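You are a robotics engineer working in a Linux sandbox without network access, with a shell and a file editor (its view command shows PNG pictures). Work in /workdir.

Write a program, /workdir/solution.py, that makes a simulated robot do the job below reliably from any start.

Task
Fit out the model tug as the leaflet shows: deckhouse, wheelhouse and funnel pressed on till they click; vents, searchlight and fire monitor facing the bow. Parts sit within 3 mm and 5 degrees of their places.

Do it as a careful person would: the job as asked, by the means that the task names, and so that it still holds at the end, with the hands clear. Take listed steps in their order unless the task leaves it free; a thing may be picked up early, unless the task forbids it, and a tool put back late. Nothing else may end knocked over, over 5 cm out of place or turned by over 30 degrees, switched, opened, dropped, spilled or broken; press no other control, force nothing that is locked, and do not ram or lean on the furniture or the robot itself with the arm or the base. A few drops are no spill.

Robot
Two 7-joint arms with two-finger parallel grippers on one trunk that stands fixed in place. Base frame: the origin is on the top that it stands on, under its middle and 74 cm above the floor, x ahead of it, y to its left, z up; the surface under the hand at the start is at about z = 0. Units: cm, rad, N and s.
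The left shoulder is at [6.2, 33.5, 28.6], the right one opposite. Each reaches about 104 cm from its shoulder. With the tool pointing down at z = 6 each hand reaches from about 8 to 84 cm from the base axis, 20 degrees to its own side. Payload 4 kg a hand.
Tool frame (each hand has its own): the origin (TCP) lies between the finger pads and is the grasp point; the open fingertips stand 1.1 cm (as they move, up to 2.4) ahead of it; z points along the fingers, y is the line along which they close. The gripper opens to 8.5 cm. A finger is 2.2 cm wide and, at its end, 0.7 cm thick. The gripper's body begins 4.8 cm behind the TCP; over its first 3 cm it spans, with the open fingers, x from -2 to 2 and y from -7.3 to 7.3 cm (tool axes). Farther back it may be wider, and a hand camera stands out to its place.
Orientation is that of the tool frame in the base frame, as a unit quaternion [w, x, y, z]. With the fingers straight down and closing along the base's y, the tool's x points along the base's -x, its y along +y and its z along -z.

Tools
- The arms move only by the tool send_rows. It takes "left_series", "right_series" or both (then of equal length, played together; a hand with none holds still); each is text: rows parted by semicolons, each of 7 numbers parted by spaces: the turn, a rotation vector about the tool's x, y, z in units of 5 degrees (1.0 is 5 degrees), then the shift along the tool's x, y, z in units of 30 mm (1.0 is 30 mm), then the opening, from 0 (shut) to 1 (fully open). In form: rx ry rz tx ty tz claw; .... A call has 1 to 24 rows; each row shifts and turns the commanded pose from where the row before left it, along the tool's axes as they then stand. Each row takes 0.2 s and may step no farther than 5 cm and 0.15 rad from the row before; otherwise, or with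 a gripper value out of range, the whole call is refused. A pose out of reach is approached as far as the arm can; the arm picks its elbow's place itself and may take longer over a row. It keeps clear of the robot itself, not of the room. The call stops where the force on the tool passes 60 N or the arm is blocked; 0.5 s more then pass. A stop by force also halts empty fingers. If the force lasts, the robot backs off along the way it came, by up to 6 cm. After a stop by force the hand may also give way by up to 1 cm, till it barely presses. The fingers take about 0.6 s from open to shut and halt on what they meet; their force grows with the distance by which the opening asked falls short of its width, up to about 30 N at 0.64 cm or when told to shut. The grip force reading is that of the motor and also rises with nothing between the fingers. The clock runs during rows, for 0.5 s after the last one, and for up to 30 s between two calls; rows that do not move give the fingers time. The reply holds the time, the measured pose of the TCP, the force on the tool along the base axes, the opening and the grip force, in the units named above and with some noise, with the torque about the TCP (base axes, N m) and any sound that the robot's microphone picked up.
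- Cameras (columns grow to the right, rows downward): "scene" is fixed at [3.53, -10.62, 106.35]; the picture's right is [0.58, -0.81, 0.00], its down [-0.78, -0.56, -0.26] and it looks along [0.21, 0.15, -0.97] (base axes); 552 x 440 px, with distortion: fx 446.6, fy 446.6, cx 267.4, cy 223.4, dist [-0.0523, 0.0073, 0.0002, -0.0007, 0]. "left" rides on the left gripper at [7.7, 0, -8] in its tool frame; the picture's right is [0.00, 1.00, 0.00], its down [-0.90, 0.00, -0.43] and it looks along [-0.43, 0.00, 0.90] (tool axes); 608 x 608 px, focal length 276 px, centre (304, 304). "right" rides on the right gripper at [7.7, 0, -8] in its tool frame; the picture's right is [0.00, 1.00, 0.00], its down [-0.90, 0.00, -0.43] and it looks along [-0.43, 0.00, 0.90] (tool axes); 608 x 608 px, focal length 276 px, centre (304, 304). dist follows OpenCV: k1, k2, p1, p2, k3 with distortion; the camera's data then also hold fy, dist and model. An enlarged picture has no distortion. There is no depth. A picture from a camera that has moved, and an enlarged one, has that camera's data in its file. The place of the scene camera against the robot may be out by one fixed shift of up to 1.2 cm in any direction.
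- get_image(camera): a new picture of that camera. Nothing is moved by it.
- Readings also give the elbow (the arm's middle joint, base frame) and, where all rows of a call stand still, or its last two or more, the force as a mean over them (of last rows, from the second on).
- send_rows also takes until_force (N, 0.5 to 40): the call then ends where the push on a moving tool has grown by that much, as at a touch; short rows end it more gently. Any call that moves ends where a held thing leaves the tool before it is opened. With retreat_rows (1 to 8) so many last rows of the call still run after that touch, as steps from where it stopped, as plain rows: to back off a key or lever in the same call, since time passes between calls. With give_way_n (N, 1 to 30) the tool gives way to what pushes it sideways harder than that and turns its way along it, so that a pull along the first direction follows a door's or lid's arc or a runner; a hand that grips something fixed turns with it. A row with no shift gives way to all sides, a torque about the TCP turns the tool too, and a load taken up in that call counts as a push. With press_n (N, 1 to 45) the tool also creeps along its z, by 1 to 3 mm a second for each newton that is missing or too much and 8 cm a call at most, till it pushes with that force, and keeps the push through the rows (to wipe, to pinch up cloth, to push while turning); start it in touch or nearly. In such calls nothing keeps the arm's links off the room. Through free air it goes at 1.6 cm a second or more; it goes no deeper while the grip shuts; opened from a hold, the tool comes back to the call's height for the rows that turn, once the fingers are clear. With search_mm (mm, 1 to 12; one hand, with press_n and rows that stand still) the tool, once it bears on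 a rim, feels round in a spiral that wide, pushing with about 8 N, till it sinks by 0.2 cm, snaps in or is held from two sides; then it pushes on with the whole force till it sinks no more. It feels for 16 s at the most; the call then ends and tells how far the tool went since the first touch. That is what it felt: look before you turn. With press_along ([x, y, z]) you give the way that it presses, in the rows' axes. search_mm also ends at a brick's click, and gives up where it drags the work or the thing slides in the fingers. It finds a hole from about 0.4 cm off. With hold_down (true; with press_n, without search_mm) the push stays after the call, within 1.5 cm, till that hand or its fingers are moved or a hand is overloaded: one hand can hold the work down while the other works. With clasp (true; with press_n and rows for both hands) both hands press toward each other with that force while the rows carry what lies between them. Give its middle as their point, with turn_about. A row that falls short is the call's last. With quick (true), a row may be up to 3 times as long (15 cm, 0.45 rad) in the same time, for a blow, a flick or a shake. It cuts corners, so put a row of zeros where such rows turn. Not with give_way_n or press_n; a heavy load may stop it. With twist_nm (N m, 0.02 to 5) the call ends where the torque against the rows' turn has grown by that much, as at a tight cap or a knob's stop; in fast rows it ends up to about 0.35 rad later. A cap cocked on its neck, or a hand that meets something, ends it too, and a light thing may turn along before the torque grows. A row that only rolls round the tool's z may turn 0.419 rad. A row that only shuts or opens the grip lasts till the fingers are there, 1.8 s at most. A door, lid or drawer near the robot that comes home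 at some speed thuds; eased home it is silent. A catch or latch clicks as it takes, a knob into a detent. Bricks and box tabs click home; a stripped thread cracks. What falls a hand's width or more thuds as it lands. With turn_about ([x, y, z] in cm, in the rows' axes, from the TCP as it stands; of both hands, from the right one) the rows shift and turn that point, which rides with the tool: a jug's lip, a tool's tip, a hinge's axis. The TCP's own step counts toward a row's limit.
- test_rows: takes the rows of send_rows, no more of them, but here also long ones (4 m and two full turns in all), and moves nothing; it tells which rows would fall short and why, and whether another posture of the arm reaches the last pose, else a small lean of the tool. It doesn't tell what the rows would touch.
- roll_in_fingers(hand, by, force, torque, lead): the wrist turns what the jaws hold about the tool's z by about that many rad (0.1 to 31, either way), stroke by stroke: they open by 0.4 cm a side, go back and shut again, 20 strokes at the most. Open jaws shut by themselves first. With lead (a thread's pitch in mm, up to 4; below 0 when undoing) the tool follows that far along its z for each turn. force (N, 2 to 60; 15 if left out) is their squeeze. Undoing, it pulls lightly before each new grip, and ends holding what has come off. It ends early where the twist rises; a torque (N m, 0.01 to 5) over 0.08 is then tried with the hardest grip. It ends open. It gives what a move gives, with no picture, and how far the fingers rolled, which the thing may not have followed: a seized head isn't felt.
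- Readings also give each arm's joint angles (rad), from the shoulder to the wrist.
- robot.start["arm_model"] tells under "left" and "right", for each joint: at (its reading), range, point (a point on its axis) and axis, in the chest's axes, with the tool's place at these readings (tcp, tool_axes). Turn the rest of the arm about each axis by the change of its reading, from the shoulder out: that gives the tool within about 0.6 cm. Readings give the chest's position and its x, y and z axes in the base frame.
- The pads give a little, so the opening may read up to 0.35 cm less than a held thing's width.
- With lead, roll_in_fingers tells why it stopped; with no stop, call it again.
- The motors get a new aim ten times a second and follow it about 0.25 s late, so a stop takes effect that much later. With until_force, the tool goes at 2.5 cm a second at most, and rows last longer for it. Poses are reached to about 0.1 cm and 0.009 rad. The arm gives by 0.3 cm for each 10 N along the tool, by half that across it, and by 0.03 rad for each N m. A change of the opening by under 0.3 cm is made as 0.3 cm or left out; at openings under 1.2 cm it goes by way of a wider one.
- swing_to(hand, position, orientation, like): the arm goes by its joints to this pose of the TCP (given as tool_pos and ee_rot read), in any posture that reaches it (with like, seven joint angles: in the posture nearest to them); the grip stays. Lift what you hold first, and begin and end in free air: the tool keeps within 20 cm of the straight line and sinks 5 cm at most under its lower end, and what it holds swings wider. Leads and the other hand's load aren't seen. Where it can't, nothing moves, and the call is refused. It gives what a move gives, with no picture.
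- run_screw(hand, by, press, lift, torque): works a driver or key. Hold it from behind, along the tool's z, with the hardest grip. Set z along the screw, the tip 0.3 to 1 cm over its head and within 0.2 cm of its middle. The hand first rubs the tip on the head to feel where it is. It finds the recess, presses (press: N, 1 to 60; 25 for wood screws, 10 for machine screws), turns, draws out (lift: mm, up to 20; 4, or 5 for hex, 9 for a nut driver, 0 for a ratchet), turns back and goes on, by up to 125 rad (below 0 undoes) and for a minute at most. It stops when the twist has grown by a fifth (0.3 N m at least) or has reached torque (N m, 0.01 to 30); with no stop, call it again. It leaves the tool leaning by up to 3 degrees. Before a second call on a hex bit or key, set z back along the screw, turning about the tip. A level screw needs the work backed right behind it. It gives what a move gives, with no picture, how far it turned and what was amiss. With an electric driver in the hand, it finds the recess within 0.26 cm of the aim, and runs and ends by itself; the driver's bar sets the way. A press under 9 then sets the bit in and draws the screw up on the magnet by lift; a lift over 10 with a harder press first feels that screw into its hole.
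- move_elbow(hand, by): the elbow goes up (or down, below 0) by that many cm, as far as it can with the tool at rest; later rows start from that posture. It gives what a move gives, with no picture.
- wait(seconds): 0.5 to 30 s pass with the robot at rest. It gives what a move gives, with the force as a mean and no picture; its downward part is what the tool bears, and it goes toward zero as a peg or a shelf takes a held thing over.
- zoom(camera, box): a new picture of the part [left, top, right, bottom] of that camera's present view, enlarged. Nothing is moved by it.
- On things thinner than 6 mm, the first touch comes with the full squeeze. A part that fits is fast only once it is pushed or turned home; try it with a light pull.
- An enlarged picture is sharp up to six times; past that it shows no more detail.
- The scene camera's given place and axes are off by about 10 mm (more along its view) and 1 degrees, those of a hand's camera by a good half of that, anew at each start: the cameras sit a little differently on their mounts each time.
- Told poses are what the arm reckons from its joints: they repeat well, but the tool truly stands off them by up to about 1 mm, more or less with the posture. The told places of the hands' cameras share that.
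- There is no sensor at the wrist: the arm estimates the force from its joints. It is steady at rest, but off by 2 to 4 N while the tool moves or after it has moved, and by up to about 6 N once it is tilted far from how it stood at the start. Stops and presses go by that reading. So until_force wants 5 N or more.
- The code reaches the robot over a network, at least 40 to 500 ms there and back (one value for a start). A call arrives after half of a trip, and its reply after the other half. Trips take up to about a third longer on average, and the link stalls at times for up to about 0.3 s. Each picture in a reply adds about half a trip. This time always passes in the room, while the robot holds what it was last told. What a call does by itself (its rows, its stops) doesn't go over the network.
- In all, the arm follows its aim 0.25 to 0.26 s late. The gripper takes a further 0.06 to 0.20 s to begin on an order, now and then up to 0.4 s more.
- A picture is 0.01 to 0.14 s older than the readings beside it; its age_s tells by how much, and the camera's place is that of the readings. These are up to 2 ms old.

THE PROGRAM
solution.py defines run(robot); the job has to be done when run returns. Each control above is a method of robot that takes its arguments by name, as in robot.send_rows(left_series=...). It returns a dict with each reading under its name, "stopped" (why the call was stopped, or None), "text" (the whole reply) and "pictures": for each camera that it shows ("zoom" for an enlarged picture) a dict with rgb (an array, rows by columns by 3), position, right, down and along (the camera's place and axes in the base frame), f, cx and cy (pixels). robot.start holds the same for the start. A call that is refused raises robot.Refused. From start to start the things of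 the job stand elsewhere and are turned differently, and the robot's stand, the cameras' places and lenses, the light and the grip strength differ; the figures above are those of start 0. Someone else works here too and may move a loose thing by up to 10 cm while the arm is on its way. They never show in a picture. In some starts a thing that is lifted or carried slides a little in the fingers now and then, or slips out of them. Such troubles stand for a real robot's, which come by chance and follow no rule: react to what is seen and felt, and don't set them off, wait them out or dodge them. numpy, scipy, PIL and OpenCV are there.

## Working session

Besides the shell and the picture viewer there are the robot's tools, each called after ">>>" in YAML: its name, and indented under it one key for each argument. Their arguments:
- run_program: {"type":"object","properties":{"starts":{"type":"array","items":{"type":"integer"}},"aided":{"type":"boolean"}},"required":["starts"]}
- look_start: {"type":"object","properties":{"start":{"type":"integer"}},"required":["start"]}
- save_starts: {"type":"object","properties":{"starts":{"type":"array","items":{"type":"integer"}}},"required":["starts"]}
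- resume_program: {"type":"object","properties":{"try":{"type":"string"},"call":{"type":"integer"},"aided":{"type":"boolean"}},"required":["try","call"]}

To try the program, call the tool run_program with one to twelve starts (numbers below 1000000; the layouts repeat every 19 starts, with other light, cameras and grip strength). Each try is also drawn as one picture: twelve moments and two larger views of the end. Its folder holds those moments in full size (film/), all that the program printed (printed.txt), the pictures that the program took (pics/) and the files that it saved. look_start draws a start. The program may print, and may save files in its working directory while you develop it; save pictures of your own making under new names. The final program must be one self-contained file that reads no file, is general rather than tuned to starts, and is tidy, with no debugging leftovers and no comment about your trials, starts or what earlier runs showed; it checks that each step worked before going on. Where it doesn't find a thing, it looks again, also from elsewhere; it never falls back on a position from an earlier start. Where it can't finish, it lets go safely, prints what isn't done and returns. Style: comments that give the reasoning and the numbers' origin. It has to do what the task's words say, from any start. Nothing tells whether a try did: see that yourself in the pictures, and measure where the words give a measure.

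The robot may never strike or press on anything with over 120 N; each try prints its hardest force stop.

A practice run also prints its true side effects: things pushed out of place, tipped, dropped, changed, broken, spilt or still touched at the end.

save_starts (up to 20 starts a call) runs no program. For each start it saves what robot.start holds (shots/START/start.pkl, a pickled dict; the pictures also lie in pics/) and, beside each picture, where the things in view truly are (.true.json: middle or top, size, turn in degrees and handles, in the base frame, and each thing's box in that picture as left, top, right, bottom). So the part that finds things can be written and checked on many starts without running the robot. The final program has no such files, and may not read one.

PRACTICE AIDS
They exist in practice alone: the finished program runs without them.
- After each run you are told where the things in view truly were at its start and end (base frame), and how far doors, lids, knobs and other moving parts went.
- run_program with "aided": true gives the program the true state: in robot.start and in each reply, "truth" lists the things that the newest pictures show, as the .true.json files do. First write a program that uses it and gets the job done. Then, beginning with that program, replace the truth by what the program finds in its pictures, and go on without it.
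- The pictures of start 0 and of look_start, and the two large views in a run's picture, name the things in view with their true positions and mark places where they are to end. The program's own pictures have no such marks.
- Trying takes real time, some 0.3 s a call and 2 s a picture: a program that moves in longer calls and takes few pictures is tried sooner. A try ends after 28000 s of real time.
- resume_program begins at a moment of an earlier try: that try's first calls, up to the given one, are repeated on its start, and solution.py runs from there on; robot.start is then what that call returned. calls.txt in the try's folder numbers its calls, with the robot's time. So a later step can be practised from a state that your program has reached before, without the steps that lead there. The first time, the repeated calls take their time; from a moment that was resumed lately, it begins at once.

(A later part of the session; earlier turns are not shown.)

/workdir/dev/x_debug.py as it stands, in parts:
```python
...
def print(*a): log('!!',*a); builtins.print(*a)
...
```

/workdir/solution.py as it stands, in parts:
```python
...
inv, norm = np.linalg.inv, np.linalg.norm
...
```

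```bash
cd /workdir/dev; cat src/60_plan*; cat src/55_kit*
```

```text
# ---------------------------------------------------------------- choosing a grip and a way

Grip = namedtuple("Grip", "cost tool width")  # tool: the tool's pose in the part's frame
Stance = namedtuple("Stance", "cost up most_drop")  # up: the part's direction that points up as it is let go
# spare: how much wider than the part the fingers come; final: the target is its seat; taker: the arm that takes it over there
Move = namedtuple("Move", "arm part grip spare target final taker", defaults=[None])
SLIGHT, LET_GO, SET_FREE = 0.2, 0.6, 1.6  # how much the fingers open to leave a part: at the least, aboard, and on the table
LIFT = 3.5  # straight up, off any peg or edge, before a part is carried away
EMPTY_FLOOR = 13  # an empty hand travels above the tallest part, wherever that may stand
MOST_LEAN = 58 * DEG  # from upright; beyond that the hand's body comes near the table
LEAST_ROOM = 0.06  # between the fingers and a neighbour: the vents leave little more
LEAST_DROOP = 0.12  # an upright hand at the table has 0.2 at the least
FLIPS = (np.eye(4), turn(Z * np.pi))  # a grip is the same with the hand turned round


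def lean(tool):
    return float(np.arccos(np.clip(-tool[2, 2], -1, 1)))


def heading(tool):
    """Where the camera's side of the hand points, once the hand is set upright."""
    x = (tip_onto(tool[:3, 2], -Z) @ tool)[:3, 0]
    return np.arctan2(x[1], x[0])


def unlikeness(first, second):
    """How far apart two poses are: 1 is some 30 degrees or 5 cm."""
    return norm((first - second) * (1.4, 1.4, 1.4, 0.2))


def upright_tool(position, way):
    return shift(position) @ turn(Z * (way + np.pi)) @ DOWN


def backed(tool, distance):
    return tool @ shift(-distance * Z)


def standoff(part, grip):
    """How far the tool has to back off until its fingertips are clear of the part."""
    return fingertip(grip.width) - apply(inv(grip.tool), part.shape.corners)[:, 2].min() + 1.0


def routes(arm, start, end, skyline, points):
    """Ways from pose to pose that keep some points of the tool frame above the skyline.

    They go round the arm's foot. The first turns the hand the way that its last joint allows, the second the other way.
    """
    (r0, a0), (r1, a1) = ((np.hypot(x, y), np.arctan2(y, x)) for x, y, _ in (pose[:3, 3] - arm.shoulder for pose in (start, end)))
    first = heading(start)
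    spin = wrapped(heading(end) - a1) - wrapped(first - a0) + a1 - a0
    # Where the way bulges out under the shelf, it keeps the wrist below that.
    ceiling = 26 if max(r0, r1) * np.cos(np.clip(0, *sorted((a0, a1)))) > 29 else 99
    for spin in (spin, spin - np.copysign(2 * np.pi, spin)):
        count = int(max(norm(end[:3, 3] - start[:3, 3]) / 3, abs(spin) / 0.25, angle(start[:3, 2], end[:3, 2]) / 0.1)) + 2
        poses = []
        for share in np.linspace(0, 1, count):
            radius, around = r0 + share * (r1 - r0), a0 + share * (a1 - a0)
            blend = start + share * (end - start)
            position = (*(arm.shoulder[:2] + radius * np.array([np.cos(around), np.sin(around)])), min(blend[2, 3], ceiling))
            poses.append(shift(position) @ tip_onto(-Z, unit(blend[:3, 2])) @ upright_tool(0, first + share * spin))
        clouds = [apply(pose, points) for pose in poses]
        lifts = np.array([max((skyline[Bench.cells(cloud)] - cloud[:, 2]).max(), 0) for cloud in clouds])
        lifts = np.maximum(lifts, [next((lift for lift in range(0, 12, 2) if arm.droop(shift(lift * Z) @ pose) > 0.3), 12)
                                   for pose in poses])
        # It is up one step early, and climbs by no more than 3 cm a step.
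        apart = np.abs(np.subtract.outer(np.arange(count), np.arange(count)))
        lifts = (lifts - 3 * np.maximum(apart - 1, 0)).max(1)
        poses = [shift(lift * Z) @ pose for lift, pose in zip(lifts, poses)]
        if lifts.max() < 30 and all(arm.has_room(pose) for pose in poses[1:]):
            yield poses + [end]


def clearance(part, grip, up, spare=0):
    """How far the hand stays over what a part lies on, when that direction of the part points up."""
    lowest = (gripper(round(grip.width + spare, 1)).corners @ (up @ grip.tool[:3, :3])).min()
    return lowest + grip.tool[:3, 3] @ up - (part.shape.corners @ up).min()


def shortfall(part, grip, up):
    """From what height a part has to drop, because a fingertip would meet the floor before it does."""
    return max(0.12 - min(clearance(part, grip, up, spare) for spare in (0, SET_FREE)), 0)


def grips_from_above(part, holds):
    """The grips, by some of its holds, with which a part can be put on its foot."""
    for axis, height, reach, cost in holds:
        for pitch in DEG * np.arange(-32, 33, 8):
            pinch = frame(np.cross(axis, -Z), axis, -Z, height * Z) @ turn(Y * pitch)
            points = apply(inv(pinch), part.body.cloud)
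            for depth, aside in grid(np.linspace(reach, 0.3, 2 + int(reach / 0.6)), (0, -0.4, 0.4, -0.8, 0.8)):
                held = pinched(points, aside, depth)
                width = np.ptp(held)
                tool = pinch @ shift((aside, held.min() + width / 2, depth - fingertip(width)))
                for flip in FLIPS:
                    yield Grip(cost + 0.5 * abs(pitch) + 1 - depth / reach + abs(aside), tool @ flip, width)


def any_grips(part, closings):
    """The grips, closing along one of some directions, at which the pads meet a part squarely at opposite places."""
    every = len(part.body.skin) // 3000 + 1
    skin, normals, up = part.body.skin[::every], part.body.skin_normals[::every], part.pose[2, :3]
    for closing in (closing for closing in closings if abs(closing @ up) < 0.75):
        level, facing = unit(np.cross(up, closing)), normals @ closing
        for pitch in DEG * np.arange(-56, 57, 8):
            pinch = frame(level, closing, np.cross(level, closing), skin.mean(0)) @ turn(Y * pitch)
            x, y, z = (points := apply(inv(pinch), skin)).T
            # The deepest grips leave the pads' lower corner 0.12 cm over what the part lies on.
            rise, height = up @ pinch[:3, :3], (skin.mean(0) - part.shape.corners) @ up
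            depths = np.linspace(z.min() + 0.4, z.max() + 0.3, 6 + int(np.ptp(z)))
            places = {(aside, min(depth, (0.12 - height.max() - aside * rise[0] + PAD_HALF_WIDTH * abs(rise[0])) / rise[2]))
                      for aside, depth in grid(np.linspace(x.min() - 0.6, x.max() + 0.6, 25), depths)}
            for aside, depth in sorted(places):
                inset = np.minimum(PAD_HALF_WIDTH - abs(x - aside), depth - z)
                between_pads = (inset > -0.08) & (z > depth - PAD_LENGTH)
                if not between_pads.any():
                    continue
                low, high = y[between_pads].min(), y[between_pads].max()
                sides = [between_pads & (inset > 0.15) & side
                         for side in ((y < low + 0.08) & (facing < -0.85), (y > high - 0.08) & (facing > 0.85))]
                if not (sides[0].any() and sides[1].any() and 0.45 < high - low < 7):
                    continue
                tool = pinch @ shift((aside, (low + high) / 2, depth - fingertip(high - low)))
                first, second = (points[side][::side.sum() // 40 + 1, ::2] for side in sides)
                skew = cdist(first, second).min() / (high - low)
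                if skew < 0.3:
                    # Best are deep grips on faces that lie flat against the pads, near the part's middle.
                    cost = sum(5 * (1 - abs(facing[side]).max()) + np.interp(inset[side].max(), (0.15, 0.32, 0.7), (1.6, 0.4, 0))
                               for side in sides)
                    cost += 3 * skew + 0.2 * norm(first.mean(0)) + 0.3 / (high - low)
                    for flip in FLIPS:
                        yield Grip(cost, tool @ flip, high - low)


def square_closings(part):
    """The part's own axes; and, since a round one may lie on any side, the level direction across it."""
    up = part.pose[2, :3]
    return [X, Y, Z] + ([unit(np.cross(Z, up))] if part.rolls and abs(up[2]) < 0.9 else [])


def oblique_closings(part):
    return [apply(turn(Z * way) @ turn(Y * slope), X) @ part.pose[:3, :3]
            for way, slope in DEG * grid(range(0, 180, 15), (0, -18, 18))]


def elbow_room(part, grip, pose, spare, others):
    """How near, up to 0.6 cm, the hand comes to other things as it takes or leaves a part there.

    It comes from above and goes that way, and a mast's yard may reach over it.
    """
    tool, shut, opened = pose @ grip.tool, gripper(round(grip.width, 1)), gripper(round(grip.width + spare, 1))
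    stages = [(opened, backed(tool, back)) for back in (0, 1, 2.2)]
    for hand, low in ((shut, tool), (opened, backed(tool, standoff(part, grip)))):
        stages += [(hand, shift(lift * Z) @ low) for lift in (0, 1.5, 3.5, 5.5)]
    least = gap(hand_body(), tool, others, 1.25) - 0.65  # behind the fingers the hand's shape is known less well
    for hand, where in stages:
        if least > LEAST_ROOM:
            least = gap(hand, where, others, least)
    return least


def tightness(part, grip, pose, spare, others):
    """A cost for taking or leaving a part there; None if the hand would brush other things or the part itself."""
    room = elbow_room(part, grip, pose, spare, others)
    tool, opened, itself = pose @ grip.tool, gripper(round(grip.width + spare, 1)), [Thing(part.name, part.body, pose)]
    if (room <= LEAST_ROOM or gap(hand_body(), tool, itself) < 0.7
            or any(gap(opened, backed(tool, back), itself, 0.1) < 0.04 for back in (0, 1, 2.2))):
        return None
    return 0.12 / room - 0.2


def has_way_out(arm, part, grip, pose):
    """Whether the arm has room to hold a part there, to lift it, and to back off from it."""
    tool = pose @ grip.tool
    poses = (tool, backed(tool, standoff(part, grip)), shift(LIFT * Z) @ tool)
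    return all(map(arm.has_room, poses)) and min(map(arm.droop, poses)) > LEAST_DROOP


def pickup(bench, arm, part, grip):
    """A cost for taking a part by a grip, and the spare opening that there is room for; None if it cannot be done."""
    if has_way_out(arm, part, grip, part.pose):
        for spare, extra in ((1.5, 0), (0.9, 0.4), (0.5, 1.2)):
            cost = tightness(part, grip, part.pose, spare, bench.things(part))
            if cost is not None:
                return cost + extra, spare
    return None


def release(move, others):
    """A cost for leaving a part at its target; None if it cannot be done. On a seat, a slight opening has to do if need be."""
    for spare, extra in ((LET_GO, 0), (SLIGHT, 1)) if move.final else ((SET_FREE, 0),):
        cost = tightness(move.part, move.grip, move.target, spare, others)
        if cost is not None:
            return (cost + extra) * move.final
    return None


def load_points(part, grip):
    return np.vstack([gripper(round(grip.width, 1)).cloud, apply(inv(grip.tool), part.shape.cloud[::5])])


def way_there(bench, move):
    """The poses by which the arm gets to the part, by the robot's own judgement; None if it does not."""
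    arm, take = move.arm, move.part.pose @ move.grip.tool
    ready = backed(take, standoff(move.part, move.grip))
    ways = routes(arm, arm.pose, ready, bench.skyline(EMPTY_FLOOR), gripper(FULLY_OPEN).cloud)
    return next(filter(arm.reaches, (thinned(route) + [take] for route in ways)), None)


def can_go_on(bench, move, there):
    """Whether the arm, having come to the part by some poses, gets to the target from there."""
    arm, part, grip = move.arm, move.part, move.grip
    leave, skyline = move.target @ grip.tool, bench.skyline(bench.ship_top() + 1 if move.final else LIFT, part)
    return any(arm.reaches(there + thinned(onward) + [backed(leave, standoff(part, grip))])
               for onward in routes(arm, there[-1], leave, skyline, load_points(part, grip)))


def usable(part, grips, stances, most_lean):
    """Pair grips with stances. Gives, cheapest first, rows of cost, grip, the direction to point up, and the drop."""
    rows = []
    for grip in grips:
        taking = lean(tool := part.pose @ grip.tool)
        if taking < MOST_LEAN and clearance(part, grip, part.pose[2, :3]) > 0.08:
            # Grips like one that failed come later.
            failures = sum(1.5 * np.exp(-unlikeness(tool, failed) ** 2) for failed in part.failures)
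            for cost, up, most_drop in stances:
                leaving, drop = angle(-grip.tool[:3, 2], up), shortfall(part, grip, up)
                if leaving < most_lean and drop <= most_drop:
                    rows.append((grip.cost + cost + failures + taking ** 2 + 2 * leaving ** 2 + 4 * drop, grip, up, drop))
    return sorted(rows, key=lambda row: row[0])


def best_move(bench, arm, part, rows, targets, final=False, wanted=lambda target: True):
    """The cheapest move by one of the usable rows to one of the targets(up, drop), each a cost and a pose.

    The tests take time, so each is made only when a move has come to be the cheapest without it.
    """
    others, tried, ways, number, asked = bench.things(part), Counter(), {}, itertools.count(), 0
    queue = [(cost + arm.strain(part.pose @ grip.tool), next(number), "take", (grip, up, drop))
             for cost, grip, up, drop in rows if arm.has_room(part.pose @ grip.tool)]
    heapq.heapify(queue)
    while queue and asked < 30:
        cost, _, test, item = heapq.heappop(queue)
        if test == "take":
            grip, up, drop = item
            kind = grip.tool[:3, :3].tobytes() + up.tobytes()
            fresh = final or tried[kind] < 1 and len(tried) < 12
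            if fresh and (taken := pickup(bench, arm, part, grip)):
                tried[kind] += 1
                for extra, target in targets(up, drop):
                    if has_way_out(arm, part, grip, target):
                        heapq.heappush(queue, (cost + taken[0] + extra + arm.strain(target @ grip.tool), next(number), "leave",
                                               Move(arm, part, grip, taken[1], target, final)))
        elif test == "leave":
            if (extra := release(item, others)) is not None:
                heapq.heappush(queue, (cost + extra, next(number), "reach", item))
        elif ways.get(id(item.grip), True) and wanted(item.target):
            there = ways[id(item.grip)] = ways.get(id(item.grip)) or way_there(bench, item)
            if there and can_go_on(bench, item, there):
                return item
            asked += 1
    return None


def set_downs(part, spots):
    """Targets for best_move: the part at each of some spots, turned every way."""
    def targets(up, drop):
        turns = headings(12) @ tip_onto(up, Z)[:3, :3]
        return [(0.15 * rank, pose) for rank, spot in enumerate(spots)
                for pose in resting(part.shape, turns, spot, [spot[2] + drop])]
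    return targets


def standing_up(part):
    """The stances in which a part ends on its foot.

    A squat one need not be upright: it topples there by itself. One on a round foot would roll over
< truncated lines 278-282 >
...2, :3]
    shorts = DEG * np.array([10, 20, 28, 42] if 60 * DEG < angle(up, Z) < 125 * DEG else [])
    return [Stance(0, Z, 0.9)] + [Stance(8 * short, apply(turn(short * unit(np.cross(Z, up))), Z), 0.9) for short in shorts]


def within_grasp(bench, arm, part, grips, pose):
    """Whether an arm could easily take a part in some pose by one of some grips."""
    return any(has_way_out(arm, part, grip, pose) and arm.strain(pose @ grip.tool) < 0.8
               and tightness(part, grip, pose, 1.5, bench.things(part)) is not None for grip in grips)


def plan(bench, arm, other_arm, part):
    """The next move for a part: to its seat; else to stand it up; else to where, or onto a side from which, that can be done."""
    seats = [(0, bench.hull.pose @ seat) for seat in part.seats]
    grips = sorted(grips_from_above(part, part.holds), key=lambda grip: grip.cost)
    if all(tightness(part, grip, seats[0][1], SLIGHT, bench.things(part)) is None for grip in grips):
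        grips = any_grips(part, square_closings(part) + oblique_closings(part)[::3])  # later parts crowd the seat
    rows = usable(part, grips, [Stance(0, Z, 0)], part.most_lean)
    if move := best_move(bench, arm, part, rows, lambda up, drop: seats, final=True):
        return move
    up, grips = part.pose[2, :3], list(any_grips(part, square_closings(part)))
    passes = passing_grips(part, grips)
    if move := plan_pass(bench, arm, other_arm, part, passes):
        return move
    rightings = usable(part, grips, standing_up(part), MOST_LEAN)
    if move := best_move(bench, arm, part, rightings, set_downs(part, bench.free_spots(arm, part))):
        return move
    kinds = {}  # for each way that the hand can point, a grip that would do if the part lay free
    for _, grip, _, _ in passes[:50] + rightings[:200]:
        if grip.tool[:3, :3].tobytes() not in kinds and tightness(part, grip, part.pose, 1.5, []) is not None:
            kinds[grip.tool[:3, :3].tobytes()] = grip
    if kinds:
        return plan_aside(bench, arm, part, [up],
                          lambda pose: pose[2, 2] > 0.85 or within_grasp(bench, arm, part, kinds.values(), pose))
    return plan_aside(bench, arm, part, [up] if up[2] > 0.5 else [side for side in (X, Y, -X, -Y) if side @ up < 0.95])


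def plan_aside(bench, arm, part, ups, wanted=lambda target: True):
    """A move that takes a part to a new place where there is room: upright, or else with one of some directions up."""
    def promising(target):
        return all(unlikeness(target, pose) > 1.2 for pose in part.dead_ends) and wanted(target)

    part.dead_ends.append(part.pose)
    for closings in (square_closings(part), oblique_closings(part)):
        rows = usable(part, any_grips(part, closings), standing_up(part)[:1] + [Stance(1, up, 0.7) for up in ups], MOST_LEAN)
        if move := best_move(bench, arm, part, rows, set_downs(part, bench.free_spots(arm, part)), wanted=promising):
            return move
    return None


def passing_grips(part, grips):
    """The usable grips that hold a lying part out half upright.

    They pinch its foot from straight above and as deep down as can be, end 0.4 cm short of the
    fingers that are to take it, and have the camera on the side away from those.
    """
    up = part.pose[2, :3]
    if not part.handle or abs(up[2]) > 0.5:
        return []
    _, height, reach, _ = part.handle
    grips = [grip for grip in grips if lean(part.pose @ grip.tool) < 4 * DEG and clearance(part, grip, up) < 0.2
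             and apply(grip.tool, pads(grip.width))[:, 2].max() < height - reach - 0.4 and grip.tool[2, 0] < 0]
    return usable(part, grips, [Stance(0, unit(1.2 * Z + up), 2)], MOST_LEAN)


def handle_grips(part):
    """The square grip on the handle, with the hand either way round. A pitched one would dip towards the other hand."""
    return sorted(grips_from_above(part, [part.handle]), key=lambda grip: grip.cost)[:2]


def plan_pass(bench, arm, taker, part, rows):
    """A move that holds a part out to the other arm: low over a free spot near the table's middle, if that can be."""
    if not rows:
        return None
    handles, spots = handle_grips(part), sorted(bench.free_spots(arm, part), key=lambda spot: abs(spot[1]))
    between_arms = grid((38, 46), (16 * arm.sign, 10 * arm.sign), (16, 20))
    in_the_air = set_downs(part, [*(spot + height * Z for height in (LIFT, 9, 15) for spot in spots[:6]), *between_arms])

    def targets(up, drop):
        return [(cost, pose) for cost, pose in in_the_air(up, drop) if pose[1, 2] * taker.sign > 0.45]

    move = best_move(bench, arm, part, rows, targets, wanted=lambda pose: within_grasp(bench, taker, part, handles, pose))
    return move and move._replace(taker=taker)


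def plan_take_over(bench, arm, part):
    """The move that takes a part out of the other hand and stands it up."""
    rows = usable(part, handle_grips(part), standing_up(part), MOST_LEAN)
    move = best_move(bench, arm, part, rows, set_downs(part, bench.free_spots(arm, part)))
    if not move:
        raise Setback(f"the {arm.side} hand cannot take the {part.name} over")
    return move


def leaving_place(bench, move, ups):
    """Where to set a part down as the fingers hold it by now: as near to the move's target as the hand has room."""
    arm, part, grip = move.arm, move.part, move.grip
    targets = set_downs(part, bench.free_spots(arm, part))
    for up in (up for up in ups if angle(-grip.tool[:3, 2], up) < MOST_LEAN + 5 * DEG):
        poses = [pose for _, pose in targets(up, shortfall(part, grip, up))]
        for pose in sorted(poses, key=lambda pose: unlikeness(pose, move.target) + arm.strain(pose @ grip.tool)):
            if has_way_out(arm, part, grip, pose) and elbow_room(part, grip, pose, SET_FREE, bench.things(part)) > LEAST_ROOM:
                return pose
    raise Setback(f"there is no room to leave the {part.name}")
# ---------------------------------------------------------------- what is where

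# These come on board B, and are looked for on its side first.
ON_THE_RIGHT = ("windlass", "wheelhouse", "roof", "fire monitor", "searchlight", "mast")
UPPER_DECK, TOP_DECK = DECK + 2.4, DECK + 5.8  # the tops of the deckhouse and of the roof


class Thing:
    """shape is what the cameras see of a thing, body what the fingers meet."""

    def __init__(self, name, shape, pose=None, body=None):
        self.name, self.shape, self.body, self.pose = name, shape, body or shape, pose

    @property
    def centre(self):
        return apply(self.pose, self.shape.centre)

    @property
    def top(self):
        return apply(self.pose, self.shape.corners)[:, 2].max()

    def surroundings(self, margin):
        """Points that enclose it, with a margin."""
        return (apply(self.pose, self.shape.corners)[:, None] + margin * directions(12)).reshape(-1, 3)


class Part(Thing):
    """A part of the kit.

    seat is its place in the hull's frame, and ways tells how many turns about the vertical look
    alike there. Each hold names the axis along which the fingers close, the height at which they
    pinch, how far their tips should reach past that, and a cost. A part with a handle, which is
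    a hold on its head, can be passed from hand to hand.
    """

    def __init__(self, name, solids, seat, ways, holds, clicks=False, rolls=False, body=None, handle=None):
        super().__init__(name, Shape(solids), body=body and Shape(body))
        self.seats = [shift(seat) @ turn(Z * 2 * np.pi * way / ways) for way in range(ways)]
        self.holds, self.clicks, self.rolls, self.handle = holds, clicks, rolls, handle
        self.most_lean = (18 if clicks else 34) * DEG  # of the hand that fits it: a hard push is best made straight
        self.side = "right" if name in ON_THE_RIGHT else "left"
        self.aboard = None  # its pose in the hull's frame, once it is fitted
        self.flaw = None  # what is wrong with it there, if that cannot be mended
        self.lost_at = None  # where it was last, while its pose is not known
        self.failures = []  # the poses in which the tool took it, in moves that went wrong
        self.dead_ends = []  # its own poses from which it had to be moved aside

    def lose(self, spot):
        self.lost_at, self.pose, self.aboard = spot, None, None


def kit():
    """The parts in the leaflet's order. The seats are those of the pegs that its arrows point at."""
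    around = [apply(turn(Z * step * np.pi / 6), X) for step in range(6)]
    return [Part("deckhouse", deckhouse(), (0.4, 0, DECK), 1, [(Y, 1.9, 1.1, 0)], clicks=True),
            Part("windlass", windlass(), (10.1, 0, DECK), 2, [(X, 0.7, 0.5, 0), (Y, 0.7, 0.5, 0.3)]),
            Part("winch", winch(), (-7.9, 0, DECK), 2, [(Y, 0.7, 0.5, 0), (X, 0.7, 0.5, 0.3)], body=winch_body()),
            Part("lifeboat", lifeboat(), (-11.3, 0, DECK), 2, [(X, 1.6, 0.7, 0), (Y, 1.6, 0.7, 4)]),
            Part("flagstaff", flagstaff(), (-13.9, 0, DECK), 1, [(Y, 1.15, 0.7, 0)], rolls=True),
            Part("port vent", vent(), (-4.5, 1.4, UPPER_DECK), 1, [(X, 2.4, 1.0, 0)], rolls=True),
            Part("starboard vent", vent(), (-4.5, -1.4, UPPER_DECK), 1, [(X, 2.4, 1.0, 0)], rolls=True),
            Part("funnel", funnel(), (-1.6, 0, UPPER_DECK), 12, [(axis, 3.4, 1.4, 0) for axis in around],
                 clicks=True, rolls=True),
            Part("wheelhouse", wheelhouse(), (4.3, 0, UPPER_DECK), 1, [(Y, 1.8, 1.1, 0), (X, 1.8, 0.8, 0.2)], clicks=True),
            Part("roof", roof(), (4.3, 0, UPPER_DECK + 2.4), 1, [(Y, 0.65, 0.45, 0), (X, 0.65, 0.45, 0.2)]),
            Part("fire monitor", monitor(), (4.6, 1.2, TOP_DECK), 1, [(Y, 0.75, 0.5, 0)], rolls=True,
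                 handle=(Y, 1.7, 0.45, 0)),
            Part("searchlight", searchlight(), (4.6, -1.2, TOP_DECK), 1, [(X, 1.8, 0.8, 0)], rolls=True),
            Part("mast", mast(), (1.3, 0, UPPER_DECK), 2, [(X, 5.9, 0.9, 0), (Y, 1.4, 0.7, 1)], rolls=True)]


def gap(shape, pose, things, limit=1.0):
    """How far, up to a limit, a shape stays from the table and from some things."""
    least = min(limit, apply(pose, shape.corners)[:, 2].min())
    for thing in things:
        if least > 0 and norm(thing.centre - apply(pose, shape.centre)) < shape.radius + thing.shape.radius + limit:
            relative = inv(thing.pose) @ pose
            least = min(thing.body.distance(apply(relative, shape.cloud), least).min(),
                        shape.distance(apply(inv(relative), thing.body.cloud), least).min())
    return least


class Bench:
    """All that stands on the table, as far as it has been found."""
    CORNER, SIZE = np.array([-20, -80]), (110, 170)  # of the maps of the table, in cells of 1 cm

    def __init__(self):
        self.hull = Thing("hull", Shape(*hull(), spacing=0.15))
        self.boards = {"left": Thing("left board", Shape(board([(0, 0.2), (6.2, 0.2), (6.6, -6.3)]), spacing=0.25)),
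                       "right": Thing("right board", Shape(board([(-6.2, 0), (0, 0), (6.2, 0)]), spacing=0.25))}
        self.label = Shape(label(), spacing=0.5)
        self.leaflet = Thing("leaflet", Shape(*leaflet(), spacing=0.5), body=Shape(leaflet_body(), spacing=0.5))
        self.basket = Thing("basket", Shape(*basket(), spacing=0.5))
        self.post, self.feet = Thing("post", post(), np.eye(4)), Thing("feet", feet(), np.eye(4))
        self.waiting_hand = Thing("hand", None)  # while a part is passed on, each hand is in the other's way
        self.parts = kit()

    def things(self, *apart_from):
        everything = [*self.boards.values(), *self.parts, self.hull, self.leaflet, self.basket, self.post, self.feet,
                      self.waiting_hand]
        return [thing for thing in everything if thing.pose is not None and thing not in apart_from]

    def fitted(self):
        return [part for part in self.parts if part.aboard is not None]

    def loose(self):
        return [part for part in self.parts if part.aboard is None and part.pose is not None]

    def ship_top(self):
        return max(thing.top for thing in [self.hull] + self.fitted())

    def beneath(self, spot):
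        """What a part at about this height may lie on besides the table, each with the level of its top."""
        if spot[2] < DECK:
            return [(board, BOARD) for board in self.boards.values() if board.pose is not None]
        tops = {"hull": DECK, "deckhouse": UPPER_DECK, "wheelhouse": UPPER_DECK + 2.4, "roof": TOP_DECK}
        return [(thing, tops[thing.name]) for thing in [self.hull] + self.fitted() if thing.name in tops]

    def move_ship(self, pose):
        self.hull.pose = pose
        for part in self.fitted():
            part.pose = pose @ part.aboard

    def stage(self, views, *apart_from):
        """Tell views what is known to stand in them. Of the boards, only the labels can be taken for a part."""
        boards = self.boards.values()
        for view in views:
            view.stage([(self.label if thing in boards else thing.shape, thing.pose) for thing in self.things(*apart_from)])

    @classmethod
    def cells(cls, points):
        return tuple(np.clip(np.round(points[:, :2] - cls.CORNER).astype(int), 0, np.array(cls.SIZE) - 1).T)

    def heights(self, *apart_from):
        heights = np.zeros(self.SIZE, np.float32)
        for thing in self.things(*apart_from):
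            points = apply(thing.pose, thing.shape.cloud)
            np.maximum.at(heights, self.cells(points), points[:, 2])
        return heights

    def skyline(self, floor, *apart_from):
        """The heights that a travelling hand stays above: a floor, 2 cm from everything, and the walls.

        The arms' feet cannot be climbed over; the robot itself keeps clear of those.
        """
        heights = np.maximum(cv2.dilate(self.heights(self.feet, *apart_from), np.ones((5, 5), np.uint8)) + 2, floor)
        heights[BACK_WALL - self.CORNER[0]:] = heights[:, :RIGHT_WALL - self.CORNER[1]] = 99
        return heights

    def free_spots(self, arm, part):
        """A few level places within easy reach, as far from other things as may be."""
        heights = self.heights(part)
        room = cv2.distanceTransform((heights < BOARD + 0.8).astype(np.uint8), cv2.DIST_L2, 5).ravel()
        footprint = np.ones((2 * int(min(part.shape.radius, 3) + 1) + 1,) * 2, np.uint8)
        level = (cv2.dilate(heights, footprint) - cv2.erode(heights, footprint) < 0.15).ravel()
        places = np.column_stack([grid(*map(range, self.SIZE)) + self.CORNER, heights.ravel()])
        merit = np.minimum(room, 9) - 0.25 * norm(places - (34, 24 * arm.sign, 0), axis=1)
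        merit[~level | (room < part.shape.radius + 1) | (norm((places - arm.shoulder)[:, :2], axis=1) < 25)] = -99
        spots = []
        while len(spots) < 10 and merit.max() > -3:
            spots.append(places[merit.argmax()])
            merit[norm(places - spots[-1], axis=1) < 6] = -99
        return spots
```

```bash
cd /workdir; cat > /tmp/mont.py <<'E'
import sys,cv2,numpy as np,glob
d=sys.argv[1]; out=sys.argv[2]; ims=[]
for n in sys.argv[3:]:
    f=glob.glob(f"{d}/pics/{int(n):03d}_*.png")
    if not f: continue
    im=cv2.imread(f[0]); s=400/max(im.shape[:2]); im=cv2.resize(im,None,fx=s,fy=s,interpolation=cv2.INTER_AREA)
    c=np.zeros((400,400,3),np.uint8); c[:im.shape[0],:im.shape[1]]=im
    cv2.putText(c,n,(5,20),0,0.7,(0,255,255),2); ims.append(c)
while len(ims)%4: ims.append(np.zeros((400,400,3),np.uint8))
cv2.imwrite(out,np.vstack([np.hstack(ims[i:i+4]) for i in range(0,len(ims),4)]))
E
python3 /tmp/mont.py runs/034_start407 /tmp/m.png 364 374 385 386 387 388 389 390 396 397 398 399; grep -n "def hull" -A22 dev/src/20_models.py; grep -n "def lifeboat" -A10 dev/src/20_models.py
```

```text
123:def hull():
124-    # The rail's outer top edge on the port side, from stern to bow.
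125-    rail = np.array([(-15.02, 0.1, 6.88), (-14.97, 0.9, 6.87), (-14.72, 1.65, 6.93), (-14.3, 2.34, 6.88), (-13.6, 2.91, 6.84),
126-                     (-12.6, 3.4, 6.83), (-11.2, 3.82, 6.82), (-9.6, 4.07, 6.81), (-7.8, 4.19, 6.79), (-4, 4.21, 6.78),
127-                     (0, 4.21, 6.88), (3, 4.21, 6.98), (5, 4.13, 7.04), (7, 3.88, 7.14), (8.8, 3.49, 7.26),
128-                     (10.5, 2.95, 7.38), (11.9, 2.35, 7.47), (13.1, 1.69, 7.56), (14.1, 0.97, 7.63), (14.96, 0.2, 7.69)])
129-    inward = unit(np.cross(np.gradient(rail, axis=0), Z))
130-    inner, scupper = rail + 0.21 * inward, (rail + 0.08 * inward) * [1, 1, 0] + DECK * Z
131-    strips = np.stack([rail, inner, scupper, scupper - 0.1 * inward], 1)
132-    side = [(None, strips[i:i + 2].reshape(-1, 3)) for i in range(len(rail) - 1)]
133-    side += [peg(-11.3, 0.9, DECK, 0.24, 0.71), peg(-7.9, 1.1, DECK, 0.24, 0.7), peg(10.1, 0.7, DECK, 0.24, 0.72)]
134-    for x, y in ((-8.9, 3.53), (-8.4, 3.56), (7.51, 3.18), (8.01, 3.08)):
135-        side += [("black", turned([(r, low), (r, high)], (x, y, DECK), sides=12))
136-                 for r, low, high in ((0.15, 0, 0.6), (0.21, 0.6, 0.68))]
137-    deck = np.vstack([scupper, scupper * [1, -1, 1]])
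138-    body = np.vstack([deck * [1.005, 1.02, 0.99], deck * [0.97, 1.02, 0.7], deck * [0.8, 0.5, 0.3]])
139-    solids = [("deck", np.vstack([deck, deck * [0.9, 0.9, 0.9]])), (None, body), (None, box(12.5, 5.0, (0, 1.6))),
140-              peg(-3.6, 0, DECK, 0.39, 0.85), peg(4.4, 0, DECK, 0.29, 0.86), peg(-13.9, 0, DECK, 0.24, 0.86)] + both_sides(side)
141-    lines = [rail, inner, rail - 0.11 * Z]
142-    return solids, lines + [line * [1, -1, 1] for line in lines]
143-
144-
145-def label():
52:def lifeboat():
53-    # Frames from the middle to one end: y, half beam, and the heights of keel, gunwale and cover.
54-    frames = [(0, 1.01, 0.61, 1.67, 1.82), (1, 0.89, 0.68, 1.67, 1.87), (1.68, 0.61, 0.88, 1.66, 1.9),
55-              (2.29, 0.2, 1.07, 1.67, 1.9), (2.5, 0.04, 1.23, 1.66, 2.04)]
56-    frames += [(-y, *rest) for y, *rest in frames[1:]]
57-    arc = np.linspace(0, np.pi, 9)
58-    planking = [(b * np.cos(a), y, g - (g - k) * np.sin(a)) for y, b, k, g, _ in frames for a in arc]
59-    cover = [(b * np.cos(a), y, g + (c - g) * np.sin(a)) for y, b, _, g, c in frames for a in arc]
60-    return [("brown", box(0.68, 1.38, (0, 0.95))), ("orange", np.array(planking)), ("white", np.array(cover))]
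61-
62-
```

View /tmp/m.png

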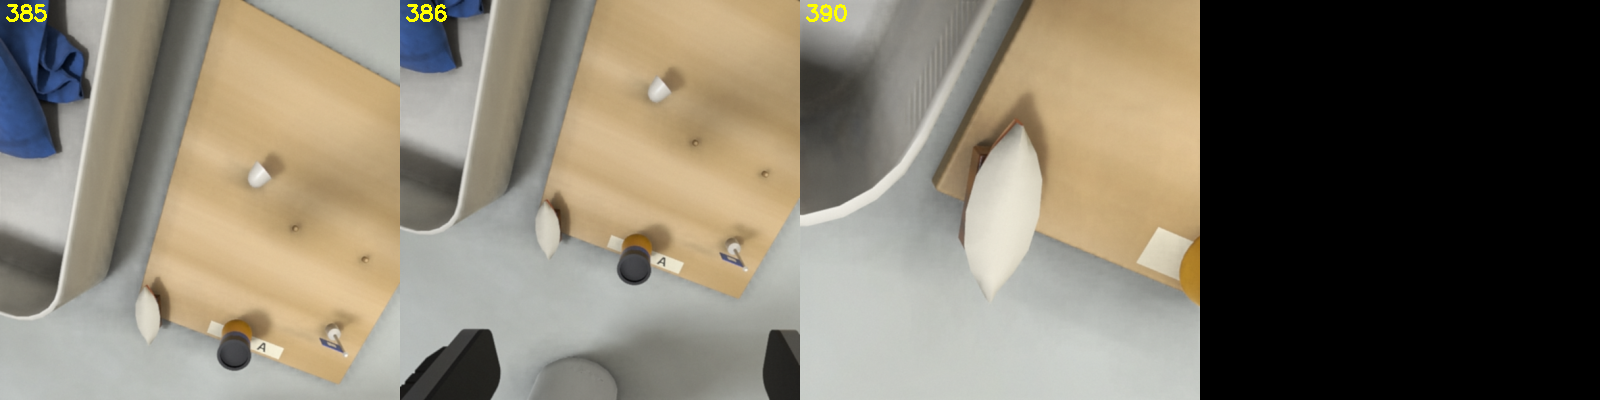

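```bash
cd /workdir; L=$(ls runs/034_start407/pics/*.png | xargs -n1 basename | sort -n | awk -F_ '$1>390 && $1<470 {print $1}' | head -16); echo $L; python3 /tmp/mont.py runs/034_start407 /tmp/m.png $L
```

```text
391 392 393 394 402 412 424 425 426 427 428 429 435 436 437 438
```

View /tmp/m.png

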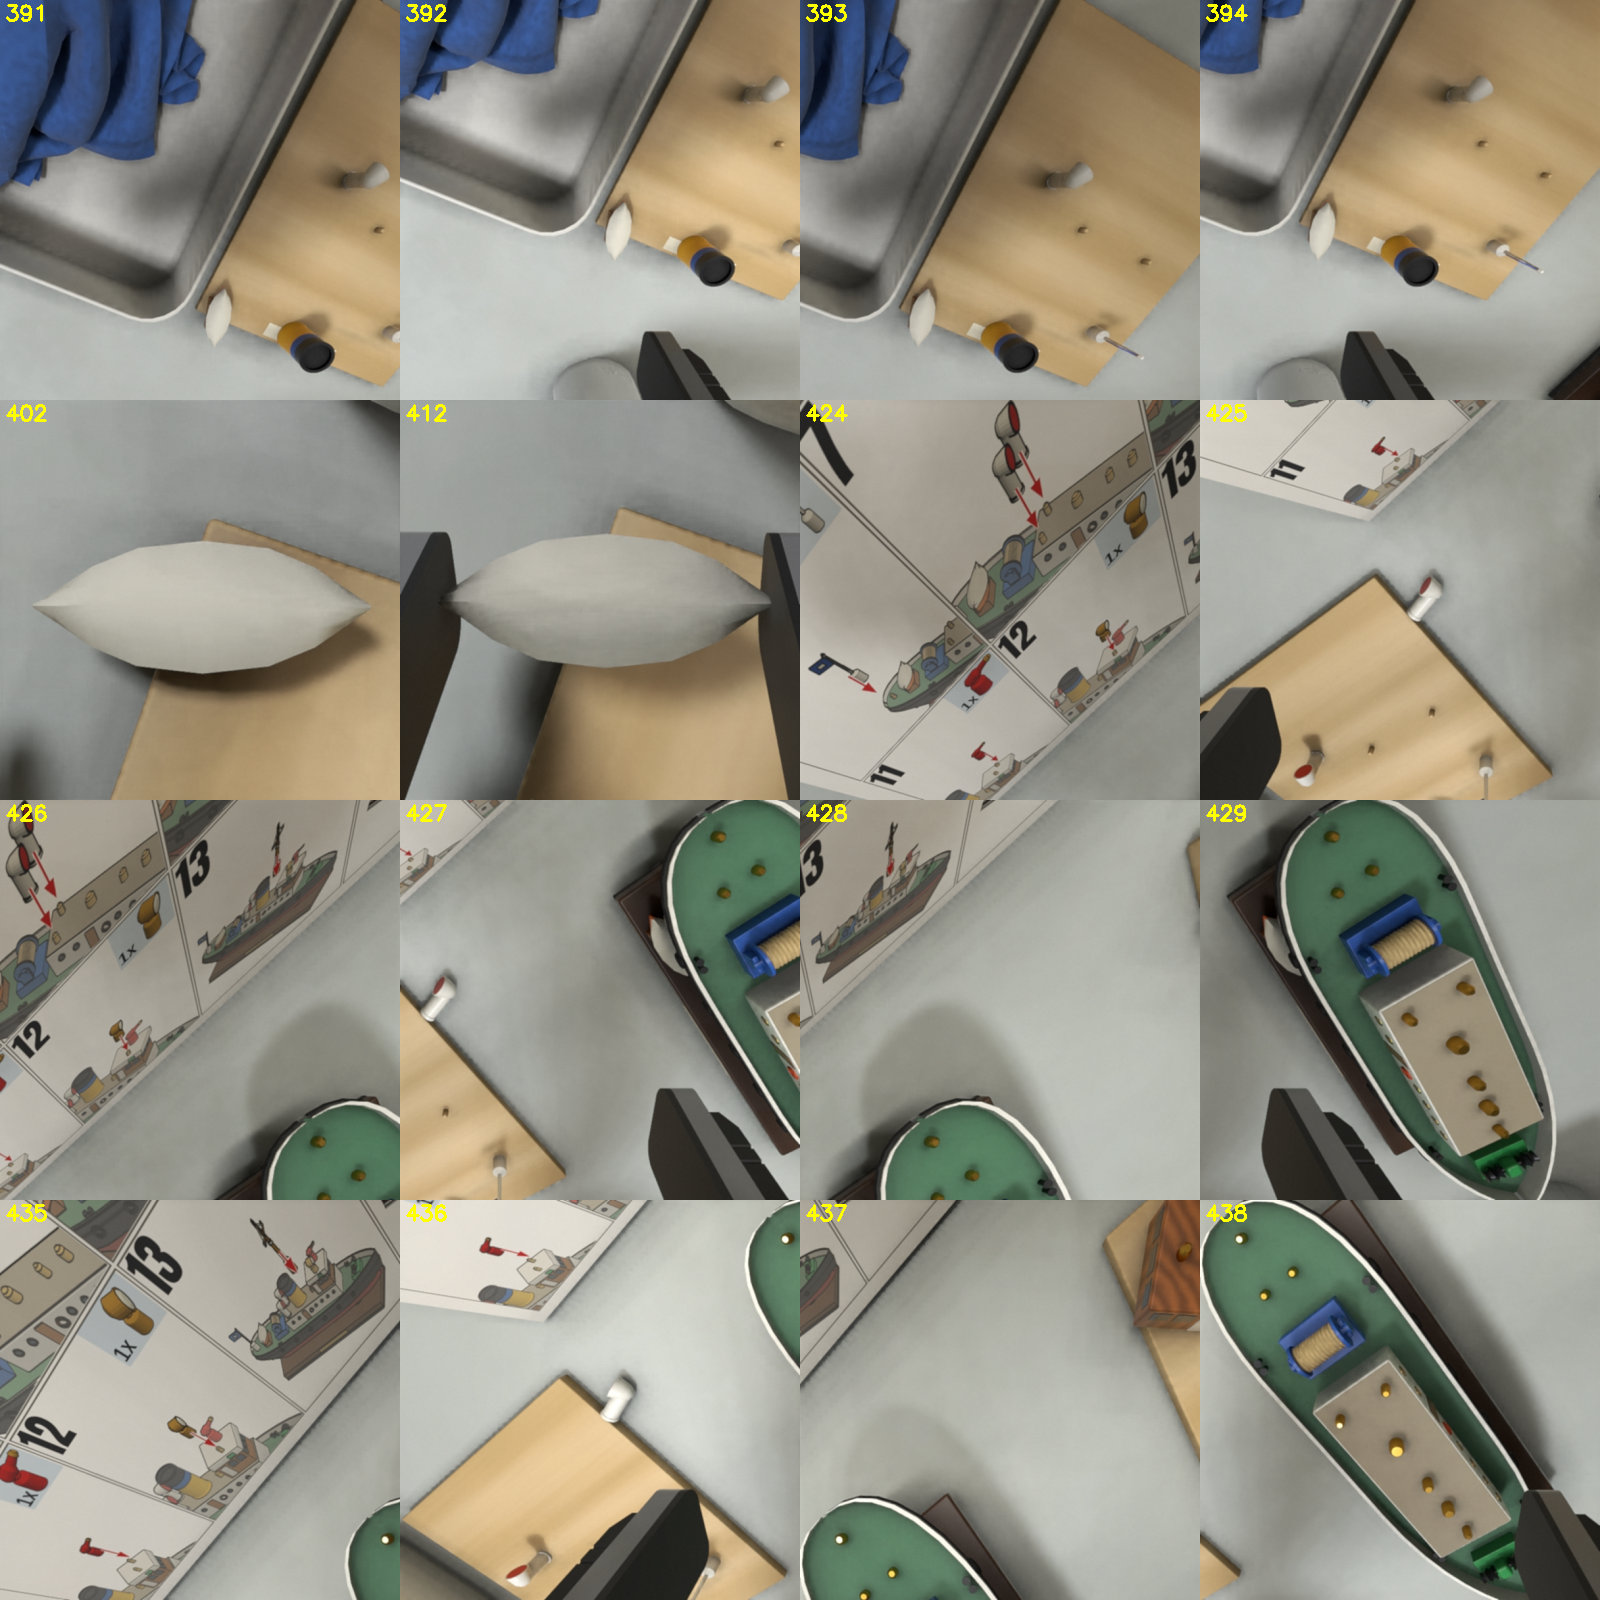

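```bash
cd /workdir; cat > /tmp/meas.py <<'E'
import numpy as np
names="roof searchlight monitor mast vent vent windlass winch lifeboat flagstaff deckhouse wheelhouse funnel".split()
R={406:((28.0,4.6,-173),[(23.6,4.0,-172),(23.1,5.1,-172),(22.9,2.7,-173),(26.6,4.4,-172),(32.2,6.5,-172),(32.6,3.7,-172),(17.9,3.3,7),(35.8,5.6,-173),(39.2,6.0,-173),(42.4,6.4,-173),(27.6,4.5,-173),(23.7,4.0,-173),(29.5,4.7,-132)]),
408:((29.6,-5.0,145),[(25.9,-2.4,145),(26.4,-1.2,145),(24.6,-2.9,146),(28.5,-4.2,-35),(32.4,-8.6,145),(34.0,-6.3,144),(21.2,0.9,145),(36.0,-9.4,146),(38.8,-11.4,-35),(41.5,-13.2,145),(29.2,-4.7,145),(26.0,-2.4,145),(30.8,-5.8,1)]),
409:((29.1,8.5,72),[(30.5,12.8,72),(31.7,12.8,72),(29.6,14.0,73),(29.5,9.8,72),(29.1,3.9,73),(26.5,4.8,71),(32.3,18.2,72),(26.7,1.1,72),(25.7,-2.2,-108),(24.7,-5.3,72),(29.3,9.0,72),(30.5,12.7,72),(28.7,7.1,62)]),
410:((26.5,3.2,-174),[(22.1,2.8,-174),(21.6,4.0,-172),(21.4,1.5,-174),(25.1,3.1,6),(31.0,2.3,-175),(30.7,5.1,-174),(16.4,2.1,-174),(34.2,4.1,-174),(37.6,4.5,5),(40.9,4.8,-175),(26.0,3.2,-174),(22.1,2.8,-174),(28.0,3.4,-93)]),
411:((25.0,-3.6,-14),[(29.3,-4.6,-14),(29.4,-5.8,-13),(30.4,-3.7,-15),(26.3,-3.9,166),(20.4,-3.9,-13),(21.1,-1.2,-13),(34.9,-5.9,-14),(17.4,-1.7,-14),(14.1,-0.9,166),(10.9,-0.1,-14),(25.5,-3.7,-14),(29.2,-4.6,-14),(23.5,-3.2,70)])}
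rows={}
for s,((hx,hy,a),P) in R.items():
    c,n=np.cos(np.radians(a)),np.sin(np.radians(a))
    for nm,(x,y,t) in zip(names,P):
        u,v=c*(x-hx)+n*(y-hy),-n*(x-hx)+c*(y-hy)
        per=180 if nm in("mast","windlass","winch","lifeboat") else 360
        d=0 if nm=="funnel" else (t-a+per/2)%per-per/2
        rows.setdefault(nm+("+-"[int(v<0)] if nm=="vent" else ""),[]).append((u,v,d))
for nm,r in rows.items():
    r=np.array(r); m=r[:,:2].mean(0)
    print(f"{nm:12s} mean {m.round(2)} worst scatter {np.linalg.norm(r[:,:2]-m,axis=1).max():.2f} cm, worst turn {abs(r[:,2]).max():.0f}")
E
python3 /tmp/meas.py; cmp solution.py runs/034_start411/solution.py && echo "file = tried file"; python3 -m py_compile solution.py && echo compiles; grep -n -i -E "open\(|imread|pickle|truth|np\.load|start [0-9]" solution.py
```

```text
roof         mean [4.46 0.01] worst scatter 0.09 cm, worst turn 1
searchlight  mean [ 4.82 -1.18] worst scatter 0.13 cm, worst turn 2
monitor      mean [5.3 1.2] worst scatter 0.09 cm, worst turn 1
mast         mean [1.37 0.  ] worst scatter 0.06 cm, worst turn 1
vent-        mean [-4.38 -1.42] worst scatter 0.05 cm, worst turn 1
vent+        mean [-4.38  1.38] worst scatter 0.11 cm, worst turn 1
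windlass     mean [10.2   0.04] worst scatter 0.13 cm, worst turn 0
winch        mean [-7.8  -0.04] worst scatter 0.07 cm, worst turn 1
lifeboat     mean [-11.23  -0.06] worst scatter 0.09 cm, worst turn 1
flagstaff    mean [-14.49  -0.06] worst scatter 0.06 cm, worst turn 1
deckhouse    mean [ 0.49 -0.01] worst scatter 0.10 cm, worst turn 0
wheelhouse   mean [ 4.39 -0.01] worst scatter 0.09 cm, worst turn 0
funnel       mean [-1.49 -0.  ] worst scatter 0.09 cm, worst turn 0
file = tried file
compiles
```

View /workdir/runs/034_start410/film.png

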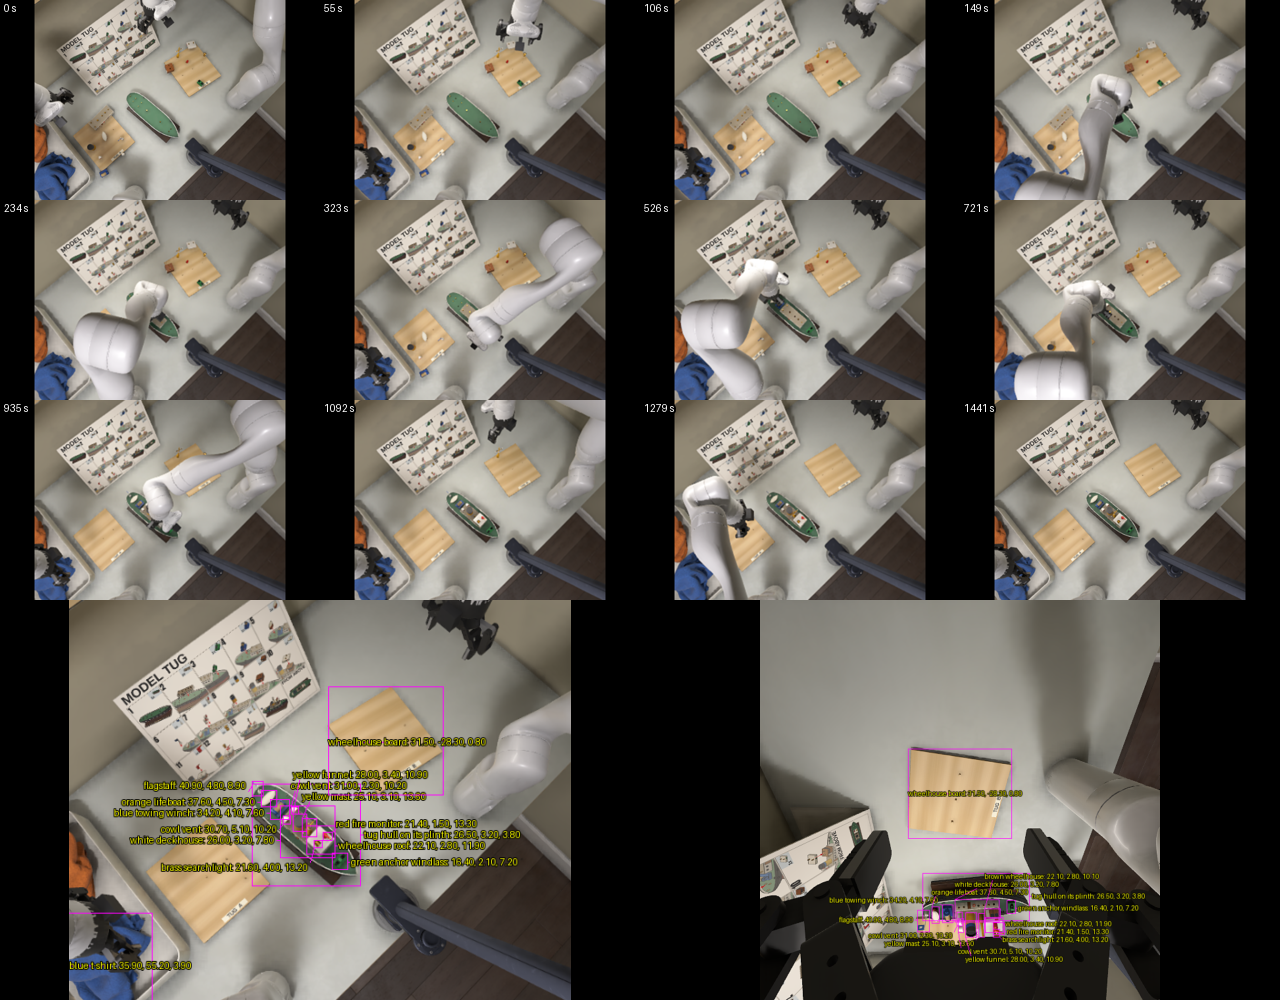

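```bash
cd /workdir; for d in runs/033_* runs/034_*; do cmp -s solution.py $d/solution.py && s=same || s=DIFFERENT; echo "$d $s | slid $(grep -c 'has slid' $d/printed.txt) | slipped $(grep -c 'slipped out' $d/printed.txt) | reset $(grep -c 'setting right' $d/printed.txt) | $(tail -1 $d/printed.txt | cut -c1-45)"; done
```

```text
runs/033_start400 same | slid 2 | slipped 0 | reset 0 | The tug is fitted out.
runs/033_start401 same | slid 2 | slipped 0 | reset 1 | The tug is fitted out.
runs/033_start402 same | slid 0 | slipped 0 | reset 0 | The tug is fitted out.
runs/033_start403 same | slid 1 | slipped 0 | reset 0 | The tug is fitted out.
runs/033_start404 same | slid 2 | slipped 0 | reset 0 | The tug is fitted out.
runs/033_start405 same | slid 3 | slipped 1 | reset 0 | The tug is fitted out.
runs/034_start406 same | slid 2 | slipped 0 | reset 0 | The tug is fitted out.
runs/034_start407 same | slid 1 | slipped 1 | reset 0 | Not done: the lifeboat is not in its place; t
runs/034_start408 same | slid 0 | slipped 0 | reset 0 | The tug is fitted out.
runs/034_start409 same | slid 2 | slipped 0 | reset 0 | The tug is fitted out.
runs/034_start410 same | slid 2 | slipped 0 | reset 2 | The tug is fitted out.
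runs/034_start411 same | slid 1 | slipped 0 | reset 0 | The tug is fitted out.
```

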